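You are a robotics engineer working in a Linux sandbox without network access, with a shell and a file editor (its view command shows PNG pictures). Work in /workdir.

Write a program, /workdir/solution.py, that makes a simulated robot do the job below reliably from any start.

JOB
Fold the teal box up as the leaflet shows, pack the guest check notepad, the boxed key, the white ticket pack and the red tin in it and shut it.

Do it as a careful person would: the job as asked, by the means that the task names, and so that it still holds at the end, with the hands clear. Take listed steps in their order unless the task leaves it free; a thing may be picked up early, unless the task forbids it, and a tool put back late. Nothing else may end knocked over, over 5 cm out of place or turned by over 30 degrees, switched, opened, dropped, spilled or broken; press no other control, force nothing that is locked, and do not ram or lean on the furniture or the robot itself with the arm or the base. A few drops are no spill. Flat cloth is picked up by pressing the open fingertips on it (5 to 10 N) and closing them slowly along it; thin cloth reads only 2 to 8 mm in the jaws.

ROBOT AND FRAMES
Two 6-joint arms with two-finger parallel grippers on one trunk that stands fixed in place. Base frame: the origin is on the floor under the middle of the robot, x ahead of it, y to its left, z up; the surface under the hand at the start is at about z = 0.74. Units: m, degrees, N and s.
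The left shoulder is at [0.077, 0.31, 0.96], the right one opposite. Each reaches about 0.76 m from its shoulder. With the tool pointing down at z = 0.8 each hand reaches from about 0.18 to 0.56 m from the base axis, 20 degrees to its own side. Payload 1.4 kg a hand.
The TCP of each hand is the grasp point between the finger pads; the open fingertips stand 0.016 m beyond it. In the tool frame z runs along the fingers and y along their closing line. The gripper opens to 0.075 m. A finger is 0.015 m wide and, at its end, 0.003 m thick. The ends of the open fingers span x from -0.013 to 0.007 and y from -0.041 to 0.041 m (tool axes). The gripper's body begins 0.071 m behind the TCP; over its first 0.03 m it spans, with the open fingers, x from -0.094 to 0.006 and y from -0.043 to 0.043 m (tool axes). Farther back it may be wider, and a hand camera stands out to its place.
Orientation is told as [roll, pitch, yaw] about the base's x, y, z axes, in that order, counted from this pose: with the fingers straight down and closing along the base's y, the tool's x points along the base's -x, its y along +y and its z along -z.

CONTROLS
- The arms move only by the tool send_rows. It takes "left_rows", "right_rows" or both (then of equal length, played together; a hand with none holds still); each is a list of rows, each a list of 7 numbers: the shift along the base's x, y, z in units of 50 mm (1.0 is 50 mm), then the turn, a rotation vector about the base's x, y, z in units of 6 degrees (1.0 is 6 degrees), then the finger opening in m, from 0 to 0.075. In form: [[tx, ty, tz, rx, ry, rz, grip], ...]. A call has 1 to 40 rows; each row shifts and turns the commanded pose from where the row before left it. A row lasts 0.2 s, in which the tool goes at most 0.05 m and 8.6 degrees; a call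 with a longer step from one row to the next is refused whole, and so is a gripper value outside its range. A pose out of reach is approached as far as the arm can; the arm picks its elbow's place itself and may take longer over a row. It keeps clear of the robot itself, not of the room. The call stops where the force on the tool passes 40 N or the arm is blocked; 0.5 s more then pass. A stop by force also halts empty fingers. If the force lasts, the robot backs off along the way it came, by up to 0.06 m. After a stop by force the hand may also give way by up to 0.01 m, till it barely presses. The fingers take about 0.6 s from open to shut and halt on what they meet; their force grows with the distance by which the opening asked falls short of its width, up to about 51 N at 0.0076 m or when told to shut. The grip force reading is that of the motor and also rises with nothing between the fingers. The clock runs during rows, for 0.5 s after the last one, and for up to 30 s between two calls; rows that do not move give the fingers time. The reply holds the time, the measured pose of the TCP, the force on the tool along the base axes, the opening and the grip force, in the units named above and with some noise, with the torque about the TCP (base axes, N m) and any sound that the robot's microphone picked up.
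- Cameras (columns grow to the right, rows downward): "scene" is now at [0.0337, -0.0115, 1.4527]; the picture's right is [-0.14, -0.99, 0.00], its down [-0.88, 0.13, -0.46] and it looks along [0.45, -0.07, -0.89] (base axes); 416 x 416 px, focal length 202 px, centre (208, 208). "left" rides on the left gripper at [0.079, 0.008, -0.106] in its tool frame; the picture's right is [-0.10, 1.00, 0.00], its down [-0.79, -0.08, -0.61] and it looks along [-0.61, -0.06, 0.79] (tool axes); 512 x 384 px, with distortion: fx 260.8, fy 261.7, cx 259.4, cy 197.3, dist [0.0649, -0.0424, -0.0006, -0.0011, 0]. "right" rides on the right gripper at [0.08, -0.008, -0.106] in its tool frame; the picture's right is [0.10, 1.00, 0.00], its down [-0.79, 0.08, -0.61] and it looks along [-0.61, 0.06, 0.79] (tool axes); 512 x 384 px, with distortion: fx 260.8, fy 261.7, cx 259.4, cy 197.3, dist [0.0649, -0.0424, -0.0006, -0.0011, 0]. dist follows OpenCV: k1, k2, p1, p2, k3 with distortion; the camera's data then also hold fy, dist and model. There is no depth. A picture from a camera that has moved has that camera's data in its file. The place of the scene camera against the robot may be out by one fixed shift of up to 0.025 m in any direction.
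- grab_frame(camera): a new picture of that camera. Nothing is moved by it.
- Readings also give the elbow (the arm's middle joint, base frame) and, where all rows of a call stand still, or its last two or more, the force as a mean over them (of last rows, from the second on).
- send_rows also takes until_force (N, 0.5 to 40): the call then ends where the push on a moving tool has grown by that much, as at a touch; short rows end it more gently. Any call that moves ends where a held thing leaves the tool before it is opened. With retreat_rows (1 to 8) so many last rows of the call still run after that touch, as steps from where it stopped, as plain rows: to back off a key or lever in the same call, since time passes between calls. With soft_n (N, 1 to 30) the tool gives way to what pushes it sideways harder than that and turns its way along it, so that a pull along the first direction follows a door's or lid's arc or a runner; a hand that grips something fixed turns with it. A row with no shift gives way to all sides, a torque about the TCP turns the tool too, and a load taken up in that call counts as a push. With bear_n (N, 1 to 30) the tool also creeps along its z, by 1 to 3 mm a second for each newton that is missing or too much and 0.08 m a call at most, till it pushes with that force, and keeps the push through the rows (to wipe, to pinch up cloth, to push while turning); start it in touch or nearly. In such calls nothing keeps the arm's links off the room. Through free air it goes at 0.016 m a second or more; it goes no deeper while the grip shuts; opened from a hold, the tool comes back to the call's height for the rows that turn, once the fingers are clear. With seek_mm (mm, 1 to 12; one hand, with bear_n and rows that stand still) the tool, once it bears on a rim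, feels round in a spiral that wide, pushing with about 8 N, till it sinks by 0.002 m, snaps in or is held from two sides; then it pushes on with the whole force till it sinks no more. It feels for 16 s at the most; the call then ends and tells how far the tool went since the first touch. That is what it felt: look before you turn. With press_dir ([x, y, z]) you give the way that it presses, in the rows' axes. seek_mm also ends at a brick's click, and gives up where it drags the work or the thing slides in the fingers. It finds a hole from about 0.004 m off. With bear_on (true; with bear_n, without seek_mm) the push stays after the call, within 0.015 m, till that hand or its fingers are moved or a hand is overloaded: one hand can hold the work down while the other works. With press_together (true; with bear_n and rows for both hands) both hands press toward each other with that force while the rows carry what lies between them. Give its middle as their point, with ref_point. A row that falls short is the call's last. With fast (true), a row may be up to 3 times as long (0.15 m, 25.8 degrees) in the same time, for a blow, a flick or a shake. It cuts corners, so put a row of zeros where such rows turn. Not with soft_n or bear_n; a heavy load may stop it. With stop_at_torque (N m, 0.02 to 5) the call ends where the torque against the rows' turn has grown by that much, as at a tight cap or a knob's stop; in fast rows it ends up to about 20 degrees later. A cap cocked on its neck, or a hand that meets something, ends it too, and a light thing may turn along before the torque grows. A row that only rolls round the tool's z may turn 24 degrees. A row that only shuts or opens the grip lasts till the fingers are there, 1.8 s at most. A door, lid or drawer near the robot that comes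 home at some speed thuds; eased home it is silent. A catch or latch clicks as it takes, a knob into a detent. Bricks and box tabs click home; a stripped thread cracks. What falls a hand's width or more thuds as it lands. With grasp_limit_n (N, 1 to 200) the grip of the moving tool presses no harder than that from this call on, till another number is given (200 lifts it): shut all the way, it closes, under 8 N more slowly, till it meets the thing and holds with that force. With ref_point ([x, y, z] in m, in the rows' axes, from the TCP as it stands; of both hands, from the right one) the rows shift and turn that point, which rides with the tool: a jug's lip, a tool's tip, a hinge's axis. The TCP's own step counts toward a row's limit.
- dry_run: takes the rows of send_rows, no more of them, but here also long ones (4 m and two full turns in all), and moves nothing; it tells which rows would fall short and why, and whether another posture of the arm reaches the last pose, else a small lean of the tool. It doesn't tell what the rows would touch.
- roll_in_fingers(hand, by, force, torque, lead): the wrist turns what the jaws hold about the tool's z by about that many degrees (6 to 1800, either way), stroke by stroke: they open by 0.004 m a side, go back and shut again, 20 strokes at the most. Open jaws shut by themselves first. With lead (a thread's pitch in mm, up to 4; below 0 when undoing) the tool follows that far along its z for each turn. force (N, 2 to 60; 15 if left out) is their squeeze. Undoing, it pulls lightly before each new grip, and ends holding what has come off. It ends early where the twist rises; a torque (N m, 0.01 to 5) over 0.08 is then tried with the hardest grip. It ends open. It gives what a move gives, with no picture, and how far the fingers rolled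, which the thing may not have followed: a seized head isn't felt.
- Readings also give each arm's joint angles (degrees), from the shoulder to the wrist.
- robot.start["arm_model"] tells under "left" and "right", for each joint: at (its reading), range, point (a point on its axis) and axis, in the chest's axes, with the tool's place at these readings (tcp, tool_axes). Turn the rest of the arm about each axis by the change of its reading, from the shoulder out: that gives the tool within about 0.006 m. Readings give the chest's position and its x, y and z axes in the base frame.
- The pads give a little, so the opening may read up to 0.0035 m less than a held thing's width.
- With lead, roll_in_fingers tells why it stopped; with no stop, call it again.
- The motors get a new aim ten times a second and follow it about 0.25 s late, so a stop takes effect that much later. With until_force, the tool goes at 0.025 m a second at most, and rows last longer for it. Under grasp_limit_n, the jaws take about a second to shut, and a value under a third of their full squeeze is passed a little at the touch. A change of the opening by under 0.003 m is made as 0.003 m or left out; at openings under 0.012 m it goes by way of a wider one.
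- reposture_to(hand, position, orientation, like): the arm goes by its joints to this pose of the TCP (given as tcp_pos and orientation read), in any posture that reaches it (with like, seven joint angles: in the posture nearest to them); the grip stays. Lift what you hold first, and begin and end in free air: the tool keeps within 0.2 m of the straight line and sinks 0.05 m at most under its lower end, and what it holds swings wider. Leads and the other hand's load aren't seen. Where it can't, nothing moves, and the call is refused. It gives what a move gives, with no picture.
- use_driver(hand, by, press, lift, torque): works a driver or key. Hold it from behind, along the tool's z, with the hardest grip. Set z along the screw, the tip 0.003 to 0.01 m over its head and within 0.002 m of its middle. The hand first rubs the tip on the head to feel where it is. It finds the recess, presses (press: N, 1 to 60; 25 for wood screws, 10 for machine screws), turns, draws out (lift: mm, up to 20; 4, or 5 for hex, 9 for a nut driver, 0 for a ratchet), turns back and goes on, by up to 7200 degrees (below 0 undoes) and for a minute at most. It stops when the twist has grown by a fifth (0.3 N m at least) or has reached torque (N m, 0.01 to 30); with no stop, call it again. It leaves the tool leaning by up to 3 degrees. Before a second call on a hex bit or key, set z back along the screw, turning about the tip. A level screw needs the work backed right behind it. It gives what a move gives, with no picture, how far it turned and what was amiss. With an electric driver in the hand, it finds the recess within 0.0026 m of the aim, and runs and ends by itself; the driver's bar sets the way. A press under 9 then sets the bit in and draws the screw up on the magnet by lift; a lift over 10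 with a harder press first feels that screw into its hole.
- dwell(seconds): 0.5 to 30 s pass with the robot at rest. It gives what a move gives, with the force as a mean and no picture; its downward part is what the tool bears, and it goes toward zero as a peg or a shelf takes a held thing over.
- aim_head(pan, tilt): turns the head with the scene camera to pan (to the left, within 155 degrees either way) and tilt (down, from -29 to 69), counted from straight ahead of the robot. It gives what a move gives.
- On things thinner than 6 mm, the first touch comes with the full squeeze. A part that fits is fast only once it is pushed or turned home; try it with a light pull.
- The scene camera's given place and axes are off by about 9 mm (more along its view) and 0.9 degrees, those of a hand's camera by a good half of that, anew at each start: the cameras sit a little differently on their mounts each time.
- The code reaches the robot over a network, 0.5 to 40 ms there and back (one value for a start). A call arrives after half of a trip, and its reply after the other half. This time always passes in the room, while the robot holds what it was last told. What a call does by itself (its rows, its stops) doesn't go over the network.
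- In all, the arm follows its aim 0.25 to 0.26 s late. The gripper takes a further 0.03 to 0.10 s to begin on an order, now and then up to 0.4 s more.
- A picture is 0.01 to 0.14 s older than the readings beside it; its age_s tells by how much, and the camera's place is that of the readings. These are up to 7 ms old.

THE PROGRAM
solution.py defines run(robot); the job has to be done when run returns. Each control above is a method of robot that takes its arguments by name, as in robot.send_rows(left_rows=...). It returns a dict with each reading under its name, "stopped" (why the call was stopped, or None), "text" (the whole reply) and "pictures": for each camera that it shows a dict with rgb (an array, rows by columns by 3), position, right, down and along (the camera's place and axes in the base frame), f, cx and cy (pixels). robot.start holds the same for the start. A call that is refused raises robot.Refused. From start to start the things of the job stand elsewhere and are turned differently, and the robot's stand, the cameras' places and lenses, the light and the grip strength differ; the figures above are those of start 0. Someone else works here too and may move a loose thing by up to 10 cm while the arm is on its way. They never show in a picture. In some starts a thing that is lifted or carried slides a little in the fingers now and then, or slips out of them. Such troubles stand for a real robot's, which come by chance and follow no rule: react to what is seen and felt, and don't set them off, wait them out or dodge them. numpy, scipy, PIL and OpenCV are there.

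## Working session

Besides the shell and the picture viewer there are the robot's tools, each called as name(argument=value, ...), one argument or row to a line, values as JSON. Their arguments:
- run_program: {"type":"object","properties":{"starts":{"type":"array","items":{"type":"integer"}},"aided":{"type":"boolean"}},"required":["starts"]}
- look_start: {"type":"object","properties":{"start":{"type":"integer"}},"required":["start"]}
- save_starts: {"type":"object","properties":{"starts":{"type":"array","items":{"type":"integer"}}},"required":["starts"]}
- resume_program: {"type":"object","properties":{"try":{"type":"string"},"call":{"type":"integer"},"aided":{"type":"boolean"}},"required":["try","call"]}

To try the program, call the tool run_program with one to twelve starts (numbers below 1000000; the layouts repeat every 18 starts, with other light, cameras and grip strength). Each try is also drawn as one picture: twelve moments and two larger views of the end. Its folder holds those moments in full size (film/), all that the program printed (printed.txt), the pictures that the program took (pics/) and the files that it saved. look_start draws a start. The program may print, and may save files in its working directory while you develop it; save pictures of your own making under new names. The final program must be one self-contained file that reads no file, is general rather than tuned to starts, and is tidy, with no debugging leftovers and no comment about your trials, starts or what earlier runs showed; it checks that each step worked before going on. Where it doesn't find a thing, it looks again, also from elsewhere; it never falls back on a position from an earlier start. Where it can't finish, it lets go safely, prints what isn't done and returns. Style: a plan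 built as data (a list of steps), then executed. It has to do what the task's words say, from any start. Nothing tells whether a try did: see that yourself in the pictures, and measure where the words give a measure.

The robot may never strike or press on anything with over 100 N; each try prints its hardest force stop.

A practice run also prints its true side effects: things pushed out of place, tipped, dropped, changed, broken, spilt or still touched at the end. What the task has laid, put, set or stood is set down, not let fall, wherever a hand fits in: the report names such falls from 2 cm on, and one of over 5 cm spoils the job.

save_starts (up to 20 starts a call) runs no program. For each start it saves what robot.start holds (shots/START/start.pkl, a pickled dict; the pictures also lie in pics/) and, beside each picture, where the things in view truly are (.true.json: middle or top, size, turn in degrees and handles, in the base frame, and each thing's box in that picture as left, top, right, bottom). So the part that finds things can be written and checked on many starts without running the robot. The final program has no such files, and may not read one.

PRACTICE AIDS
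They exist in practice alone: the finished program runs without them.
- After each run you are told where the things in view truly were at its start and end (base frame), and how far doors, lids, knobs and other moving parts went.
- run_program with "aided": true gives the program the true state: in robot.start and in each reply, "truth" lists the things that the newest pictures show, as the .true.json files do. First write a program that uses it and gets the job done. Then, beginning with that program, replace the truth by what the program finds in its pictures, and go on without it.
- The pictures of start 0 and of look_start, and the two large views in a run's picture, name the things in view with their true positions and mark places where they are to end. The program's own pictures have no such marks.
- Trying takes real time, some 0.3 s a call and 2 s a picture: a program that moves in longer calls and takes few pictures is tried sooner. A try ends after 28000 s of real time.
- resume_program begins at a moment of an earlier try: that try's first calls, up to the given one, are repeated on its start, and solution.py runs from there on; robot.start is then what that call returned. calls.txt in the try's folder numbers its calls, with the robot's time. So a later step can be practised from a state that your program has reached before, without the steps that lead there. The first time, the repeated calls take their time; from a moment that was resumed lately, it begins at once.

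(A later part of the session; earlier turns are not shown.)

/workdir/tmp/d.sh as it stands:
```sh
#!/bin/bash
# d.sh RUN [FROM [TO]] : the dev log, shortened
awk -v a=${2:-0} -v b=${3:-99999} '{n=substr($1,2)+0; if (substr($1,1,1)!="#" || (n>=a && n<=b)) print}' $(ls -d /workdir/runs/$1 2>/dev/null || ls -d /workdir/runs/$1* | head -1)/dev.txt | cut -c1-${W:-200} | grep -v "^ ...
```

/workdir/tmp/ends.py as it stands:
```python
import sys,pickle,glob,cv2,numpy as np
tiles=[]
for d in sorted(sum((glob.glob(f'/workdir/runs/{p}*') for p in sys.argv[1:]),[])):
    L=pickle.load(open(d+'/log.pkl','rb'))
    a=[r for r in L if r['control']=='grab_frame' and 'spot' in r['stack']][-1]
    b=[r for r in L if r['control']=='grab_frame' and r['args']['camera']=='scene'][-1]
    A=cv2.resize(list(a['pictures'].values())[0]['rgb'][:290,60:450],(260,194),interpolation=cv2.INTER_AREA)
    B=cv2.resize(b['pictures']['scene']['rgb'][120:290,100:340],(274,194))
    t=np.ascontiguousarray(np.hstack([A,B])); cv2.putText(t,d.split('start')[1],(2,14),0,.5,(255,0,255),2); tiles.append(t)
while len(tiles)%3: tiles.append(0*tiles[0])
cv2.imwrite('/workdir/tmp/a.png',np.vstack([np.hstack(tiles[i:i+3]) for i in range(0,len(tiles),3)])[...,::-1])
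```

```bash
cd /workdir && python3 tmp/ends.py 097; for d in runs/097*; do echo $d $(grep -h "held\|!\|FAILED" $d/dev.txt | cut -c1-110 | tr '\n' '|'); done; W=150 tmp/d.sh 097_start1042 | grep -A30 "STEP 16"; sed -i "s/sorted(glob.glob('runs\/089.*086\*')):/sorted(glob.glob('runs\/'+sys.argv[1]+'*')):/" tmp/t3.py; python3 tmp/t3.py 097
```

```text
runs/097_start1039 #111 side+ held [-25 33 -24 33] lean 31.3 gap 0.9 58.6 F [-1 2 8] -0.07 |#179 side- held [-26 37 -25 38] lean 31.1 gap 0.9 58.0 F [0 0 7] -0.09 |#262 inner held [-2 42 -1 42] lean -0.9 gap 0.9 58.7 F [2 1 8] 0.12 |#358 ! stop ['roll_inner', 'fold_front', 'carry_out'] stopped in row 3 (right hand): the held thing left the|#361 ! stop ['roll_inner', 'fold_front', 'carry_out'] stopped in row 2 (right hand): the held thing left the|#445 wing- held [-20 30 -19 31] lean 31.2 gap 1.1 57.6 F [1 1 5] -0.07 |#517 wing+ held [-21 29 -20 29] lean 30.7 gap 0.9 57.9 F [ 0 -2 7] 0.00 |#581 flap held [-11 34 -10 34] lean 14.6 gap 0.9 57.9 F [0 0 6] 0.06 |#667 held boxed key -0.0 0.81|
runs/097_start1040 #107 side+ held [-26 34 -25 35] lean 31.0 gap 0.8 54.0 F [-1 0 6] -0.05 |#176 side- held [-26 36 -25 37] lean 31.0 gap 1.1 54.0 F [0 0 6] -0.08 |#236 inner held [-2 44 -1 44] lean -0.5 gap 1.1 54.1 F [1 1 7] 0.11 |#320 ! stop ['roll_inner', 'fold_front', 'carry_out'] stopped in row 2 (right hand): the held thing left the|#377 ! stop ['pry', 'take_panel', 'fold_panel'] stopped in row 2 (right hand): the force on the tool passed |#391 wing- held [-19 29 -18 30] lean 31.1 gap 1.1 53.8 F [ 2 -1 5] -0.07 |#453 wing+ held [-20 27 -19 28] lean 31.5 gap 1.1 53.9 F [-1 0 6] -0.04 |#515 flap held [-11 32 -10 32] lean 15.1 gap 1.1 53.7 F [1 0 6] 0.00 |#611 held boxed key -0.009 0.81|
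runs/097_start1041 #94 side+ held [-25 34 -24 34] lean 30.7 gap 0.9 50.6 F [-1 0 7] -0.05 |#109 ! stop ['overbend', 'fold_panel', 'fold_side'] stopped in row 2 (right hand): the held thing left the t|#157 side- held [-25 35 -25 36] lean 30.6 gap 0.9 51.0 F [ 0 -1 5] -0.03 |#172 ! stop ['overbend', 'fold_panel', 'fold_side'] stopped in row 2 (right hand): the held thing left the t|#193 ! stop ['overbend', 'fold_panel', 'fold_side'] stopped in row 2 (right hand): the held thing left the t|#252 inner held [-2 40 -1 40] lean -0.9 gap 0.9 48.4 F [0 0 4] 0.10 |#348 ! stop ['roll_inner', 'fold_front', 'carry_out'] stopped in row 3 (right hand): the held thing left the|#351 ! stop ['roll_inner', 'fold_front', 'carry_out'] stopped in row 2 (right hand): the held thing left the|#408 wing- held [-21 30 -21 31] lean 30.9 gap 0.9 51.5 F [0 1 6] -0.07 |#456 wing+ held [-25 32 -24 32] lean 31.2 gap 0.9 51.1 F [-1 0 6] -0.09 |#504 flap held [-11 34 -10 34] lean 15.2 gap 0.9 51.0 F [1 1 4] 0.02 |#588 held boxed key -0.0 0.87|
runs/097_start1042 #106 side+ held [-25 32 -24 32] lean 31.4 gap 0.9 54.0 F [0 1 7] -0.07 |#147 ! stop ['climb', 'take_panel', 'fold_panel'] stopped in row 5 (right hand): the held thing left the too|#154 side- held [-27 38 -26 39] lean 30.9 gap 0.9 53.5 F [0 1 6] -0.09 |#227 inner held [-3 44 -2 44] lean -0.8 gap 0.9 54.5 F [0 2 7] 0.09 |#312 ! stop ['roll_inner', 'fold_front', 'carry_out'] stopped in row 3 (right hand): the held thing left the|#316 ! stop ['roll_inner', 'fold_front', 'carry_out'] stopped in row 2 (right hand): the held thing left the|#374 wing- held [-22 32 -21 32] lean 31.5 gap 0.9 54.3 F [2 0 5] -0.07 |#450 wing+ held [-19 27 -18 27] lean 31.0 gap 0.9 54.4 F [1 1 6] -0.08 |#499 flap held [-11 34 -10 35] lean 15.0 gap 0.9 51.7 F [0 0 6] 0.03 |#578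 held boxed key -0.012 0.65|#618 FAILED no hand gets at the red tin|
runs/097_start1043 #90 side+ held [-28 36 -27 37] lean 31.2 gap 0.8 54.9 F [0 0 7] -0.06 |#158 side- held [-25 36 -24 36] lean 31.0 gap 1.0 54.7 F [1 0 6] -0.10 |#231 inner held [-1 43 -1 43] lean -0.6 gap 0.8 54.8 F [1 1 6] 0.07 |#319 ! stop ['roll_inner', 'fold_front', 'carry_out'] stopped in row 2 (right hand): the held thing left the|#374 wing- held [-21 31 -21 32] lean 31.2 gap 0.8 55.2 F [0 0 7] -0.07 |#483 wing+ held [-21 27 -20 27] lean 31.5 gap 0.8 55.2 F [0 0 7] -0.03 |#532 flap held [-14 40 -13 40] lean 15.1 gap 0.8 55.0 F [-1 -1 7] -0.01 |#614 held boxed key -0.013 0.66|
runs/097_start1044 #120 ! stop ['pry', 'take_panel', 'fold_panel'] stopped in row 2 (right hand): the force on the tool passed |#147 side+ held [-27 35 -26 36] lean 31.1 gap 1.0 50.5 F [-1 0 6] -0.09 |#218 side- held [-24 34 -23 34] lean 31.0 gap 1.0 51.3 F [0 0 6] -0.07 |#363 inner held [-4 20 -3 20] lean -1.2 gap 1.3 38.3 F [ 1 -1 5] 0.06 |#458 ! stop ['roll_inner', 'fold_front', 'carry_out'] stopped in row 3 (right hand): the held thing left the|#462 ! stop ['roll_inner', 'fold_front', 'carry_out'] stopped in row 2 (right hand): the held thing left the|#518 wing- held [-26 37 -26 37] lean 30.9 gap 0.8 51.0 F [1 0 6] -0.06 |#601 wing+ held [-20 26 -19 26] lean 31.7 gap 1.0 51.1 F [-1 -1 7] -0.08 |#650 flap held [-13 40 -12 40] lean 15.4 gap 1.0 51.1 F [ 0 -1 6] 0.01 |#743 held boxed key 0.003 0.48|
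runs/097_start1057 #92 side+ held [-29 39 -28 39] lean 30.9 gap 0.7 57.8 F [-3 0 11] 0.00 |#162 side- held [-25 36 -25 37] lean 30.8 gap 0.7 58.5 F [0 0 7] -0.12 |#249 inner held [-1 39 0 39] lean -0.5 gap 1.1 58.3 F [1 0 5] 0.10 |#347 ! stop ['roll_inner', 'fold_front', 'carry_out'] stopped in row 2 (right hand): the held thing left the|#411 ! stop ['climb', 'take_panel', 'fold_panel'] stopped in row 5 (right hand): the held thing left the too|#418 wing- held [-25 34 -24 35] lean 31.2 gap 0.7 52.9 F [-1 -1 6] -0.10 |#491 wing+ held [-22 29 -22 29] lean 31.1 gap 0.7 58.4 F [-1 -1 9] -0.06 |#541 flap held [-12 40 -11 40] lean 14.9 gap 0.7 57.7 F [0 0 6] -0.02 |#619 held boxed key -0.009 0.8|
runs/097_start1058 #106 side+ held [-24 34 -23 34] lean 31.1 gap 0.7 54.5 F [-2 1 8] -0.03 |#121 ! stop ['overbend', 'fold_panel', 'fold_side'] stopped in row 2 (right hand): the held thing left the t|#166 side- held [-26 38 -26 38] lean 30.9 gap 1.1 47.9 F [ 1 -1 6] -0.05 |#215 inner held [-3 45 -1 45] lean -0.9 gap 1.1 44.7 F [1 2 6] 0.12 |#299 ! stop ['roll_inner', 'fold_front', 'carry_out'] stopped in row 2 (right hand): the held thing left the|#356 wing- held [-23 34 -22 34] lean 30.7 gap 1.1 54.1 F [1 0 7] -0.08 |#417 wing+ held [-22 30 -21 30] lean 31.0 gap 1.1 54.1 F [ 1 -1 7] -0.05 |#479 flap held [-10 34 -9 34] lean 15.3 gap 1.1 54.2 F [1 0 6] 0.01 |#576 held boxed key -0.012 0.84|
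runs/097_start1059 #94 side+ held [-25 33 -24 33] lean 31.5 gap 1.1 47.8 F [-1 -1 7] -0.08 |#153 side- held [-28 37 -27 38] lean 30.5 gap 1.1 50.9 F [0 1 6] -0.03 |#212 inner held [-2 41 -1 41] lean -0.8 gap 1.1 50.9 F [1 0 5] 0.10 |#308 ! stop ['roll_inner', 'fold_front', 'carry_out'] stopped in row 2 (right hand): the held thing left the|#365 wing- held [-24 32 -23 33] lean 30.5 gap 1.1 50.6 F [-1 0 5] -0.03 |#425 wing+ held [-25 31 -24 32] lean 31.3 gap 1.1 50.6 F [ 0 -1 6] -0.10 |#474 flap held [-13 35 -11 35] lean 15.0 gap 1.1 51.4 F [1 1 6] -0.00 |#566 held boxed key -0.001 0.9|
runs/097_start1060 #79 side+ held [-26 34 -25 34] lean 31.4 gap 1.0 54.1 F [0 0 7] -0.11 |#135 side- held [-28 42 -28 42] lean 30.3 gap 1.0 54.1 F [0 0 6] -0.04 |#197 inner held [-2 45 -1 45] lean -0.9 gap 1.0 51.5 F [1 1 5] 0.12 |#310 ! stop ['roll_inner', 'fold_front', 'carry_out'] stopped in row 2 (right hand): the held thing left the|#365 wing- held [-21 32 -21 33] lean 31.5 gap 1.0 53.9 F [1 0 5] -0.07 |#437 wing+ held [-20 29 -19 29] lean 31.3 gap 1.0 53.9 F [-2 0 8] -0.09 |#485 flap held [-11 36 -10 36] lean 15.7 gap 1.0 54.1 F [1 0 6] -0.00 |#555 held boxed key -0.004 0.83|
runs/097_start1064 #117 side+ held [-30 39 -29 39] lean 30.8 gap 1.0 56.2 F [-2 1 8] -0.12 |#187 side- held [-26 36 -25 36] lean 30.6 gap 1.0 56.5 F [1 1 6] -0.04 |#296 inner held [-2 45 -1 45] lean -0.8 gap 1.0 55.8 F [2 1 7] 0.10 |#375 ! stop ['climb', 'raise_front', 'fold_front'] stopped in row 5 (right hand): the held thing left the to|#395 ! stop ['roll_inner', 'fold_front', 'carry_out'] stopped in row 3 (right hand): the held thing left the|#453 wing- held [-23 33 -23 33] lean 30.8 gap 1.0 55.9 F [0 1 5] -0.00 |#526 wing+ held [-21 29 -21 30] lean 31.3 gap 1.0 56.1 F [0 0 6] -0.06 |#574 flap held [-12 40 -11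 40] lean 15.0 gap 1.0 55.9 F [1 1 6] 0.02 |#667 held boxed key -0.001 0.73|
runs/097_start1071 #78 side- held [-23 33 -22 34] lean 31.2 gap 1.2 54.3 F [1 1 6] -0.05 |#197 side+ held [-26 34 -25 34] lean 30.8 gap 1.2 54.3 F [-1 2 7] -0.05 |#256 inner held [-2 41 -1 41] lean -0.6 gap 1.2 54.3 F [0 2 7] 0.12 |#383 ! stop ['roll_inner', 'fold_front', 'carry_out'] stopped in row 3 (right hand): the held thing left the|#386 ! stop ['roll_inner', 'fold_front', 'carry_out'] stopped in row 2 (right hand): the held thing left the|#442 wing- held [-25 34 -24 35] lean 31.0 gap 0.8 53.6 F [1 0 5] -0.04 |#542 wing+ held [-21 29 -20 30] lean 31.2 gap 1.2 54.1 F [-1 0 6] -0.04 |#604 flap held [-11 34 -10 34] lean 14.9 gap 1.2 54.3 F [0 0 5] 0.04 |#723 held boxed key -0.002 0.84|
#615 STEP 16 pack the red tin t=1074
#617   see (0.370,-0.378,12) shares [0.54]  
#618   spot red tin scene (0.666,0.077,-8) 1.34 
#618  choose the red tin None
#618 FAILED no hand gets at the red tin
#619   see (0.370,-0.378,12) shares [0.55]  
#620   see (0.370,-0.378,12) shares [0.55]  
#621   spot red tin scene (0.667,0.079,-8) 1.33 
#621  choose the red tin left  cost 23.0 room 15 merit -20.9
#623   spot red tin left (0.652,0.070,-8) 1.15 
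#632   spot red tin scene (0.670,0.170,-8) 1.42 
#633   see (0.371,-0.378,12) shares [0.56]  
#633  choose the red tin left  cost -5.6 room 29 merit 17.6
#635   spot red tin left (0.669,0.164,-8) 1.67 
#644   spot red tin scene (0.503,0.133,-8) 1.42 
#645   see (0.370,-0.378,12) shares [0.54]  
#645  carry red tin left 0 cost 0.0 room 99 merit 39.0 (0.503,0.133,-8) -> (0.290,0.115,-90)
#647   spot red tin left (0.506,0.127,-8) 1.68 
#657   spot red tin left (0.279,0.122,-8) 1.55 
#657  carry red tin right 0 cost 0.0 room 99 merit 12.0 (0.279,0.122,-8) -> (0.363,-0.346,12)
#660   spot red tin right (0.284,0.122,-8) 1.60 
#667   see right (0.369,-0.380,11) shares [0.53]  
#673   spot red tin right (0.475,-0.485,-8) 0.21 (0.360,-0.352,-8) 1.34 
#673 STEP 17 shut the lid t=1265
#675   see (0.370,-0.378,12) shares [0.55]  
#675  choose the lid right front along 0.000 slant 15 flip -1 cost 3.0 room 99 merit 9.0
#678   see right (0.374,-0.383,11) shares [0.75]  
#679    front pushed [-51 126  23 132] lean 4.7 gap 74.5 0.3 F [-1  0  0] 0.03 
#681   see right (0.372,-0.382,12) shares [0.66, 0.14, 0.18, 0.12, 0.16] [89, -72, -28, -35, -66] back:88>90 lid:57>58
#681  choose the back wall left  cost 0.3 room 99 merit 11.0
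#684    front tuck [-1. -2.] [0. 0.] [-49 123   7 128] lean 5.3 gap 55.7 0.0 F [0 1 0] 0.03 
097 1039 note   0 dz  0.0 e   5  3 | key   0 dz  0.3 e   5  0 | pack  20 dz  0.3 e   5  0 | tin -10 dz -0.7 e   3  3
097 1040 note  30 dz  1.2 e  -4  4 | key   0 dz -0.4 e  -9 -1 | pack   0 dz -0.2 e  -6  1 | tin  30 dz  0.6 e  -2 -2
097 1041 note  20 dz  0.3 e   3 -0 | key  10 dz  0.3 e  -6 -3 | pack   0 dz  0.4 e -18 -3 | tin   0 dz  0.7 e  -2 -4
097 1042 note  30 dz -0.3 e   1 -1 | key  30 dz -0.6 e  -4 -6 | pack   0 dz  1.1 e  -4 -5 | tin   0 dz -0.3 e  -3 -3
097 1043 note   0 dz -1.4 e  -3 -0 | key  30 dz -2.1 e  -6 -0 | pack   0 dz -0.0 e  -5 -1 | tin  30 dz -1.1 e  -4 -3
097 1044 note  30 dz -0.7 e   7 -8 | key  30 dz -1.2 e  -7 -3 | pack   0 dz -0.3 e -20 -2 | tin   0 dz -0.8 e   1 -0
097 1057 note   0 dz  2.0 e   0  3 | key   0 dz  1.8 e  -3  1 | pack  20 dz  0.2 e  -2  3 | tin   0 dz -0.7 e   2  6
097 1058 note  30 dz -0.4 e  -6  1 | key   0 dz  0.3 e  -3  0 | pack   0 dz  1.1 e  -6 -0 | tin  30 dz  0.9 e  -2 -1
097 1059 note  10 dz -0.5 e  -0 -0 | key  10 dz -0.2 e  -7 -1 | pack   0 dz  0.6 e -16 -0 | tin   0 dz -0.7 e   2  1
097 1060 note  30 dz -0.5 e  -4 -2 | key -20 dz 14.6 e   2 -3 | pack   0 dz -0.1 e -12 -2 | tin   0 dz -0.2 e  -1 -0
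097 1064 note  20 dz -0.5 e   3 -1 | key  20 dz -0.6 e  -7 -1 | pack  30 dz -0.5 e  -1 -1 | tin  30 dz -1.0 e  -0 -0
097 1071 note   0 dz -0.1 e  -1  3 | key  10 dz -1.2 e  -3  1 | pack   0 dz -1.0 e  -1 -1 | tin -10 dz -1.4 e   3  2
```

View /workdir/tmp/a.png

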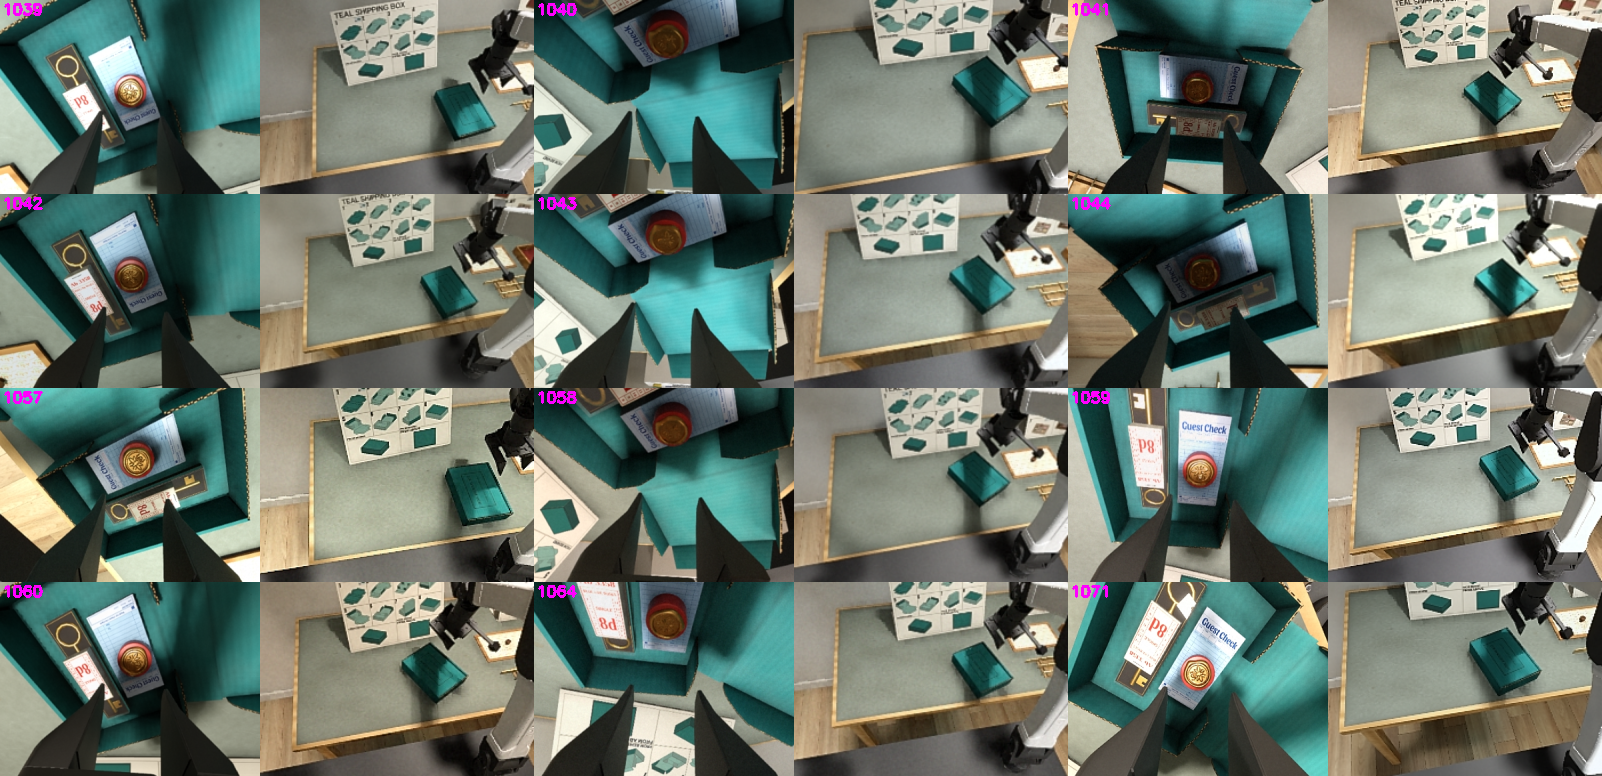

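```bash
cd /workdir && wc -l src/*.py && cat src/pack.py
```

```text
    88 src/body.py
    80 src/box.py
   105 src/calib.py
    56 src/cam.py
   174 src/dev.py
    31 src/e_drag.py
    32 src/e_dry.py
    18 src/e_push.py
    12 src/e_rows.py
    25 src/e_slip.py
     4 src/e_survey.py
    12 src/e_tmp.py
   166 src/fit.py
   481 src/fold.py
   285 src/job.py
   141 src/kin.py
   349 src/pack.py
    79 src/plan.py
   187 src/rig.py
   151 src/shut.py
   153 src/table.py
  2629 total


# Where the things go: two on the floor of the box, the small ones on top of them.
SLOTS = {NOTEPAD: (0, .033, CARD), KEY: (0, -.025, CARD), TICKETS: (0, -.025, CARD + THICK), TIN: (0, .033, CARD + THICK)}


def top_points(name):
    length, width = SIZES[name]
    return block(np.linspace(-.5, .5, int(length / .01) + 2) * length, np.linspace(-.5, .5, 4) * width, (THICK,))


def inside(box, T):
    x, y, _ = apply(inv(box.T), T[:3, 3])
    return box.angles['front'] > 80 and abs(x) < HX and abs(y) < HY


def stowed(box, name, T):
    """Whether a thing lies in the tray and leaves room for the wings and the flap."""
    x, y, _ = apply(inv(box.T) @ T, top_points(name)).T
    return inside(box, T) and abs(x).max() < .092 and -.061 < y.min() and y.max() < HY + .004


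def search(job, name, view, middle, span):
    """The best match for a thing, and its score: on the table near a point, or in the tray once it has been brought there."""
    table, mat, box = job.rig.table, job.mats[view.camera], job.box

    def in_tray(points):
        return (abs(apply(inv(box.T), points)[..., :2]) < (HX - .012, HY - .012)).all(-1) & (box.angles['front'] > 80)

    def off_table(points):
        return 9 * ((table.inset(points) < -.005) | (points[..., 0] > .78) | in_tray(points)) + .4 * table.read(table.clutter, points)

    finds = [find_thing(view, mat, box, name, np.array([*middle[:2], TABLE]), span, off_table)]
    if name in job.brought:
        finds.append(find_thing(view, mat, box, name, box.T[:3, 3] + SLOTS[name][2] * EZ, HX, lambda points: 9 * ~in_tray(points) - .25))
    note('spot', job, name, view, finds)
    return max(finds, key=lambda find: find[1])


def spot(job, name, hand):
    """Looks for a thing from the hand over it. Notes where it is, and tells whether it was seen."""
    T, score = search(job, name, job.rig.look(hand), job.things[name][:3, 3], .12)
    if score > .7:
        job.things[name] = T
    return score > .7


def overviews(rig):
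    """Pictures of the whole table: from the head, then from the hands."""
    for pan, tilt in HEAD_POSES:
        rig.aim_head(pan, tilt)
        yield rig.look('scene')
    for hand, y in (('left', .15), ('right', -.2)):
        for x, lean in ((.36, 0), (.46, 25)):
            rig.travel({hand: frame(leaning(hand, (x, y), lean, 0, 0), (x, y, 1.0))}, grip={hand: OPEN}, rest=2)
            yield rig.look(hand)
        rig.park(hand)


def locate(job, name):
    """Finds a thing anywhere on the table, looking from one place after the other till it is sure."""
    job.rig.park(*HANDS)
    finds = []
    for view in overviews(job.rig):
        finds.append(search(job, name, view, (.48, -.08), .42))
        if finds[-1][1] > 1.05:
            break
    job.rig.park(*HANDS)
    job.rig.aim_head(*HEAD_POSES[0])
    T, score = max(finds, key=lambda find: find[1])
    if score < .8:
        raise Failed(f'the {name} was not found')
    job.things[name] = T


def grip_ways(name, hand):
    """The ways to take a thing across its width, in its own frame."""
    spare = max(SIZES[name][0] / 2 - .022, 0)
    for slant, along, spin in itertools.product(range(-30, 31, 10), {0, -spare / 2, spare / 2}, range(0, 360, 30 if name == TIN else 180)):
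        G = tip_pose(rot(EZ, spin) @ rot(EY, -slant) @ DOWN, [along, 0, .002 + .007 * np.sin(np.radians(abs(slant)))])
        yield Way(slant, hand, [G, shifted(G, .06 * EZ)], abs(slant) / 5 + 200 * abs(along))


def drag_ways(job, name, shift):
    """The ways to hook the shut fingers over a thing's far edge and draw it along."""
    start, points = job.things[name], around(job, name)
    half = SIZES[name][0] / 2 if name == TIN else np.min(np.array(SIZES[name]) / 2 / (abs(unit(shift) @ start[:3, :2]) + 1e-6))
    for hand, beyond, lean, spin in itertools.product(HANDS, (.014, .007, .002), (10, 30, 42, 49, 55), (90, -90, 0)):
        point = start[:3, 3] - unit(shift) * (half + beyond) + (THICK - .6 * beyond) * EZ
        T = tip_pose(leaning(hand, point, lean, 0, spin), point)
        poses = [T, shifted(T, .04 * EZ), shifted(T, shift + beyond * unit(shift))]
        if job.rig.room(hand, np.array(poses)).min() > 0 and job.rig.table.inset(point) > .01:
            yield Way(shift, hand, poses, lean / 15 - 600 * beyond, clear_of(points, [*poses, shifted(T, shift / 2)], 0))


def around(job, name):
    """Points of the box and of the other things."""
    return np.vstack([rim_points(job.box, above=.008)] + [apply(T, top_points(n)) for n, T in job.things.items() if n != name])


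def open_spots(job, name, box_places, margin):
    """Places on the table for a thing that keep off the other things and off the box at all these places."""
    table = job.rig.table
    spots = np.array([level(x, y, yaw) for x in np.arange(table.front + .04, .62, .025)
                      for y in np.arange(-.16, table.left - .03, .025) for yaw in range(0, 360, 30)])
    points = apply_all(spots, top_points(name))
    taken = table.distance([job.box.at(T).corners(n) for T in box_places for n in NAMES] + [footprint(n, T) for n, T in job.things.items() if n != name])
    return spots[(table.read(taken, points).min(1) > margin) & (table.inset(points).min(1) > .015) & (table.clearance(points).min(1) > .02)]


def off_lid(job, place, way):
    """By how many millimetres more than it must the hand keeps off the raised lid on its way down to a thing."""
    return clear_of(raised_lid(job.box), [shifted(place @ way.poses[0], z * EZ) for z in (0, .03, .06)], OPEN) - 10


def holds(job, name):
    """The ways to take a thing where it lies, each with its merit."""
    start, points = job.things[name], around(job, name)
    for way in (way for hand in HANDS for way in grip_ways(name, hand)):
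        merit = job.merit(way, start[None])[0]
        room = min(clear_of(points, start @ way.poses, opening(job, name)), off_lid(job, start, way)) if merit > -50 else -1
        if room > 0:
            yield way, min(merit, room + 5)


def plan_carry(job, name, goals, worths):
    """The best way to carry a thing to one of the goals, and that goal; or None."""
    points, width, options = around(job, name), SIZES[name][1], []
    for way, first in holds(job, name) if len(goals) else ():
        merits = np.minimum(job.merit(way, goals), first) + worths
        options += [(merits[k], way, goals[k]) for k in np.argsort(-merits)[:6] if merits[k] > -50]
    for merit, way, goal in sorted(options, key=lambda option: -option[0]):
        room = clear_of(points, [shifted(goal @ way.poses[0], z * EZ) for z in (0, .03, .06)], width + .006)
        if room > (6 if way.how < -20 else -4) and off_lid(job, goal, way) > 0:
            note('carry', job, name, merit, way, goal)
            return way, goal


def opening(job, name):
    """How wide the fingers open round a thing: in the box there is little room beside it."""
    return min(SIZES[name][1] + (.01 if inside(job.box, job.things[name]) else .024), OPEN)


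def fly(job, hand, T, **options):
    """Takes a hand to a pose, as low as the box lets it."""
    rims = rim_points(job.box)
    track = np.array(job.rig.route(hand, T, TABLE + .07))[:, :2, 3]
    near = np.linalg.norm(rims[:, None, :2] - track, axis=2).min(1) < .13
    job.rig.travel({hand: T}, height=rims[near, 2].max(initial=TABLE + .025) + .05, rest=2, **options)


def approach(job, name, hand, T, gap):
    """Brings the hand over a thing and looks again. Gives how the thing lies against where it was thought to lie, or None
    if it has gone. Where the head has twice seen it and the hand twice has not, the head is believed."""
    rig, before = job.rig, job.things[name]
    rig.park(*(other for other in HANDS if other != hand))
    fly(job, hand, T, grip={hand: gap})
    if not spot(job, name, hand):
        again = np.linalg.norm(job.missed.get(name, np.inf) - before[:3, 3]) < .015
        job.missed[name] = before[:3, 3]
        return (np.zeros(3), 0) if again else None
    change, job.things[name] = inv(before) @ job.things[name], before
    turn = 0 if name == TIN else (yaw_of(change) + 90) % 180 - 90
    if np.linalg.norm(change[:2, 3]) < .04 and abs(turn) < 15:
        return change[:3, 3], turn


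def lower(job, hand, T, beyond):
    job.rig.move({hand: [shifted(T, .015 * EZ)]}, step=.025)
    job.rig.move({hand: [shifted(T, -beyond * EZ)]}, step=.006, rest=2)


def off_centre(job, name, way):
    """By how much the hand's last picture shows a held thing to sit ahead of where it should, along its length, beyond all doubt."""
    held = job.rig.pose(way.hand) @ inv(way.poses[0])
    T, score = find_thing(job.views[-1], job.mats[way.hand], job.box, name, held[:3, 3], .025, lambda points: 0)
    along = apply(inv(held), T[:3, 3])[0]
    note('held', job, name, round(along, 3), round(score, 2))
    return (along - np.clip(along, -.006, .006)) * (score > .55)


def set_down(job, name, way, goal):
    rig, hand = job.rig, way.hand
    fly(job, hand, goal @ way.poses[1])
    if inside(job.box, goal):
        job.brought.add(name)
        slot = inv(job.box.T) @ goal
        job.observe(hand)
        goal = job.box.T @ slot
        if name == KEY:
            way = Way(way.how, hand, frame(None, -off_centre(job, name, way) * EX) @ way.poses)
        if rig.room(hand, goal @ way.poses).min() < 0:
            raise Failed('the box is no longer within reach')
        fly(job, hand, goal @ way.poses[1])
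    if rig.gap(hand) < SIZES[name][1] - .006:
        return False
    T = goal @ way.poses[0]
    lower(job, hand, T, .006)
    rig.move({}, grip={hand: min(rig.gap(hand) + .009, OPEN)}, rest=1)
    job.things[name] = goal
    rig.move({hand: [shifted(T, z * EZ) for z in (.02, .09)]}, step=.03, rest=2)
    return spot(job, name, hand) and (stowed(job.box, name, job.things[name]) or not inside(job.box, goal))


def carry(job, name, way, goal):
    """Picks a thing up and sets it down at the goal. Tells whether it is known where the thing lies afterwards."""
    rig, hand, width = job.rig, way.hand, SIZES[name][1]
    seen = approach(job, name, hand, job.things[name] @ way.poses[1], opening(job, name))
    if seen is None:
        return False
    (shift, turn), ahead = seen, unit(way.poses[0][:3, 0] * (1, 1, 0))
    doubtful = np.clip(np.dot(shift, ahead), *np.array([-.001, .001]) * abs(way.how))
    start = job.things[name] = job.things[name] @ frame(rot(EZ, turn), shift - doubtful * ahead)
    T = start @ way.poses[0]
    rig.move({hand: [shifted(T, .05 * EZ)]})
    lower(job, hand, T, .002)
    rig.move({}, grip={hand: 0}, grasp_limit_n=25, rest=2)
    if abs(rig.gap(hand) - width + .001) > .005:
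        rig.move({}, grip={hand: opening(job, name)}, rest=1)
        return False
    try:
        return set_down(job, name, way, goal)
    except Failed:
        if abs(rig.gap(hand) - width + .001) < .005:
            set_down(job, name, way, start)
        raise


def plan_drag(job, name):
    """The way to draw a thing to where it is best gripped."""
    table, start = job.rig.table, job.things[name]
    box = table.distance([job.box.corners(n) for n in NAMES])
    taken = np.minimum(box, table.distance([footprint(n, T) for n, T in job.things.items() if n != name]))
    goals = np.array([shifted(start, [*polar(far, bearing), 0]) for far in (.04, .07, .11, .15) for bearing in range(0, 360, 15)])
    swept = np.array([apply_all(start + share * (goals - start), top_points(name)) for share in np.linspace(0, 1, 6)])
    room = np.min([table.read(taken, swept), table.clearance(swept), table.inset(swept) - .01], 0).min(2)
    worths = np.max([job.merit(way, goals) for hand in HANDS for way in grip_ways(name, hand)], 0) + 300 * np.minimum(room[-1], .025)
    worths += 100 * np.minimum(table.read(box, swept[-1]).min(1), .06) - 20 * np.linalg.norm((goals - start)[:, :2, 3], axis=1)
    free = np.flatnonzero((room.min(0) >= np.minimum(room[0], .012)) & (room[-1] > .012))
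    ways = []
    for k in free[np.argsort(-worths[free])[:20]]:
        for way in drag_ways(job, name, (goals[k] - start)[:3, 3]):
            way.cost += worths[free].max() - worths[k]
            ways.append(way)
    return job.best(ways, f'the {name}')


def drag(job, name):
    """Draws a thing that no hand can grip to where one can. Each time that it stays behind, the fingers reach farther over it."""
    rig, start, way = job.rig, job.things[name], plan_drag(job, name)
    hand, ahead = way.hand, unit(way.how)
    seen = approach(job, name, hand, way.poses[1], .03)
    if seen is not None:
        in_vain = sum(np.linalg.norm((before - start)[:3, 3]) < .015 for before in job.dragged)
        job.dragged.append(start)
        T = shifted(way.poses[0], start[:3, :3] @ seen[0] / 2 - min(.005 * in_vain, .02) * ahead)
        rig.move({hand: [shifted(T, .02 * EZ)]}, grip={hand: 0}, grasp_limit_n=25, rest=1)
        rig.make_up(hand, shifted(T, .02 * EZ))
        rig.move({hand: [shifted(rig.target(hand), -.024 * EZ)]}, step=.006, rest=2)
        path = [loaded(hand, P, 2 * ahead - 5 * EZ) for P in np.linspace(T, shifted(way.poses[2], .01 * ahead), 6)]
        if rig.move({hand: path[:1]}, step=.008, rest=1):
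            rig.move({hand: path[1:]}, step=.007, rest=2)
        rig.move({hand: [shifted(rig.pose(hand), z * EZ - .004 * ahead) for z in (.005, .07)]})
    return False


def shift_thing(job, name, plan):
    """Carries a thing as planned, or with no plan draws it nearer; then makes sure where it is."""
    if not (carry(job, name, *plan) if plan else drag(job, name)):
        locate(job, name)
        job.observe()


def clear_away(job, box_places):
    """Sets aside the things that lie on the box or too near it at any of these places."""
    table = job.rig.table
    swept = table.distance([job.box.at(T).corners(n) for T in box_places for n in NAMES])

    def in_the_way(name):
        return name in job.loose_things() and table.read(swept, apply(job.things[name], top_points(name))).min() < .004

    def aside(name):
        spots = open_spots(job, name, [job.box.T, *box_places], .018)
        effort = 10 * np.linalg.norm((spots - job.things[name])[:, :2, 3], axis=1) + 50 * np.maximum(spots[:, 0, 3] - .46, 0)
        return spots, 60 * np.minimum(table.read(swept, spots[:, :3, 3]), .12) - effort

    for name in filter(in_the_way, SLOTS):
        locate(job, name)
        for _ in range(4):
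            if in_the_way(name):
                shift_thing(job, name, plan_carry(job, name, *aside(name)))
        job.rig.park(*HANDS)
        job.observe()


def slots(box, name):
    return np.array([box.T @ frame(rot(EZ, turn), SLOTS[name]) for turn in range(0, 360, 30 if name == TIN else 180)])


def pack_ways(box, name):
    return [Way(way, 'right', slot @ way.poses, way.cost) for slot in slots(box, name) for way in grip_ways(name, 'right')]


def easy_ways(box):
    return [way for way in pack_ways(box, KEY) if way.cost < 3]


def lay_ready(job):
    """Lays the box where it can be both packed and shut."""
    arrange(job, easy_ways(job.box), shut_ways(job.box), brace_ways(job.box), aside=40)


def relay_spots(job, name):
    """Places between the arms, and how well the right hand gets a thing from each of them into the box."""
    spots = open_spots(job, name, [job.box.T], .035)
    spots = spots[spots[:, 1, 3] < .13]
    tall = rim_points(job.box, above=.03)
    apart = np.linalg.norm(spots[:, None, :2, 3] - tall[:, :2], axis=2).min(1)
    onward = np.full(len(spots), -199.0)
    for way in sorted({way.how for way in pack_ways(job.box, name) if job.merit(way)[0] > -5}, key=lambda way: way.cost):
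        merits = job.merit(way, spots)
        for k in np.flatnonzero((merits > np.maximum(onward + 2, -50)) & (apart < .14)):
            merits[k] -= 100 * (off_lid(job, spots[k], way) < 8)
        onward = np.where(merits > onward + 2, merits, onward)
    return spots, onward + 100 * np.minimum(apart, .15)


def plan_packing(job, name):
    return plan_carry(job, name, slots(job.box, name), 0) or plan_carry(job, name, *relay_spots(job, name))


def pack(job, name):
    """Puts a thing in the box, by way of a place between the arms if the hand that reaches it does not reach the box.
    If the box leaves no such place, it is slid aside. A thing that lies awry in the box is set right if the fingers fit beside it."""
    job.rig.park(*HANDS)
    job.observe()
    arrange(job, easy_ways(job.box))
    locate(job, name)
    for tries_left in range(8, 0, -1):
        if stowed(job.box, name, job.things[name]):
            return
        plan = plan_packing(job, name)
        if inside(job.box, job.things[name]) and (plan is None or tries_left == 1):
            return
        if plan is None and any(holds(job, name)):
            arrange(job, easy_ways(job.box), aside=200)
            plan = plan_packing(job, name)
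        shift_thing(job, name, plan)
    raise Failed(f'the {name} did not get into the box')
```

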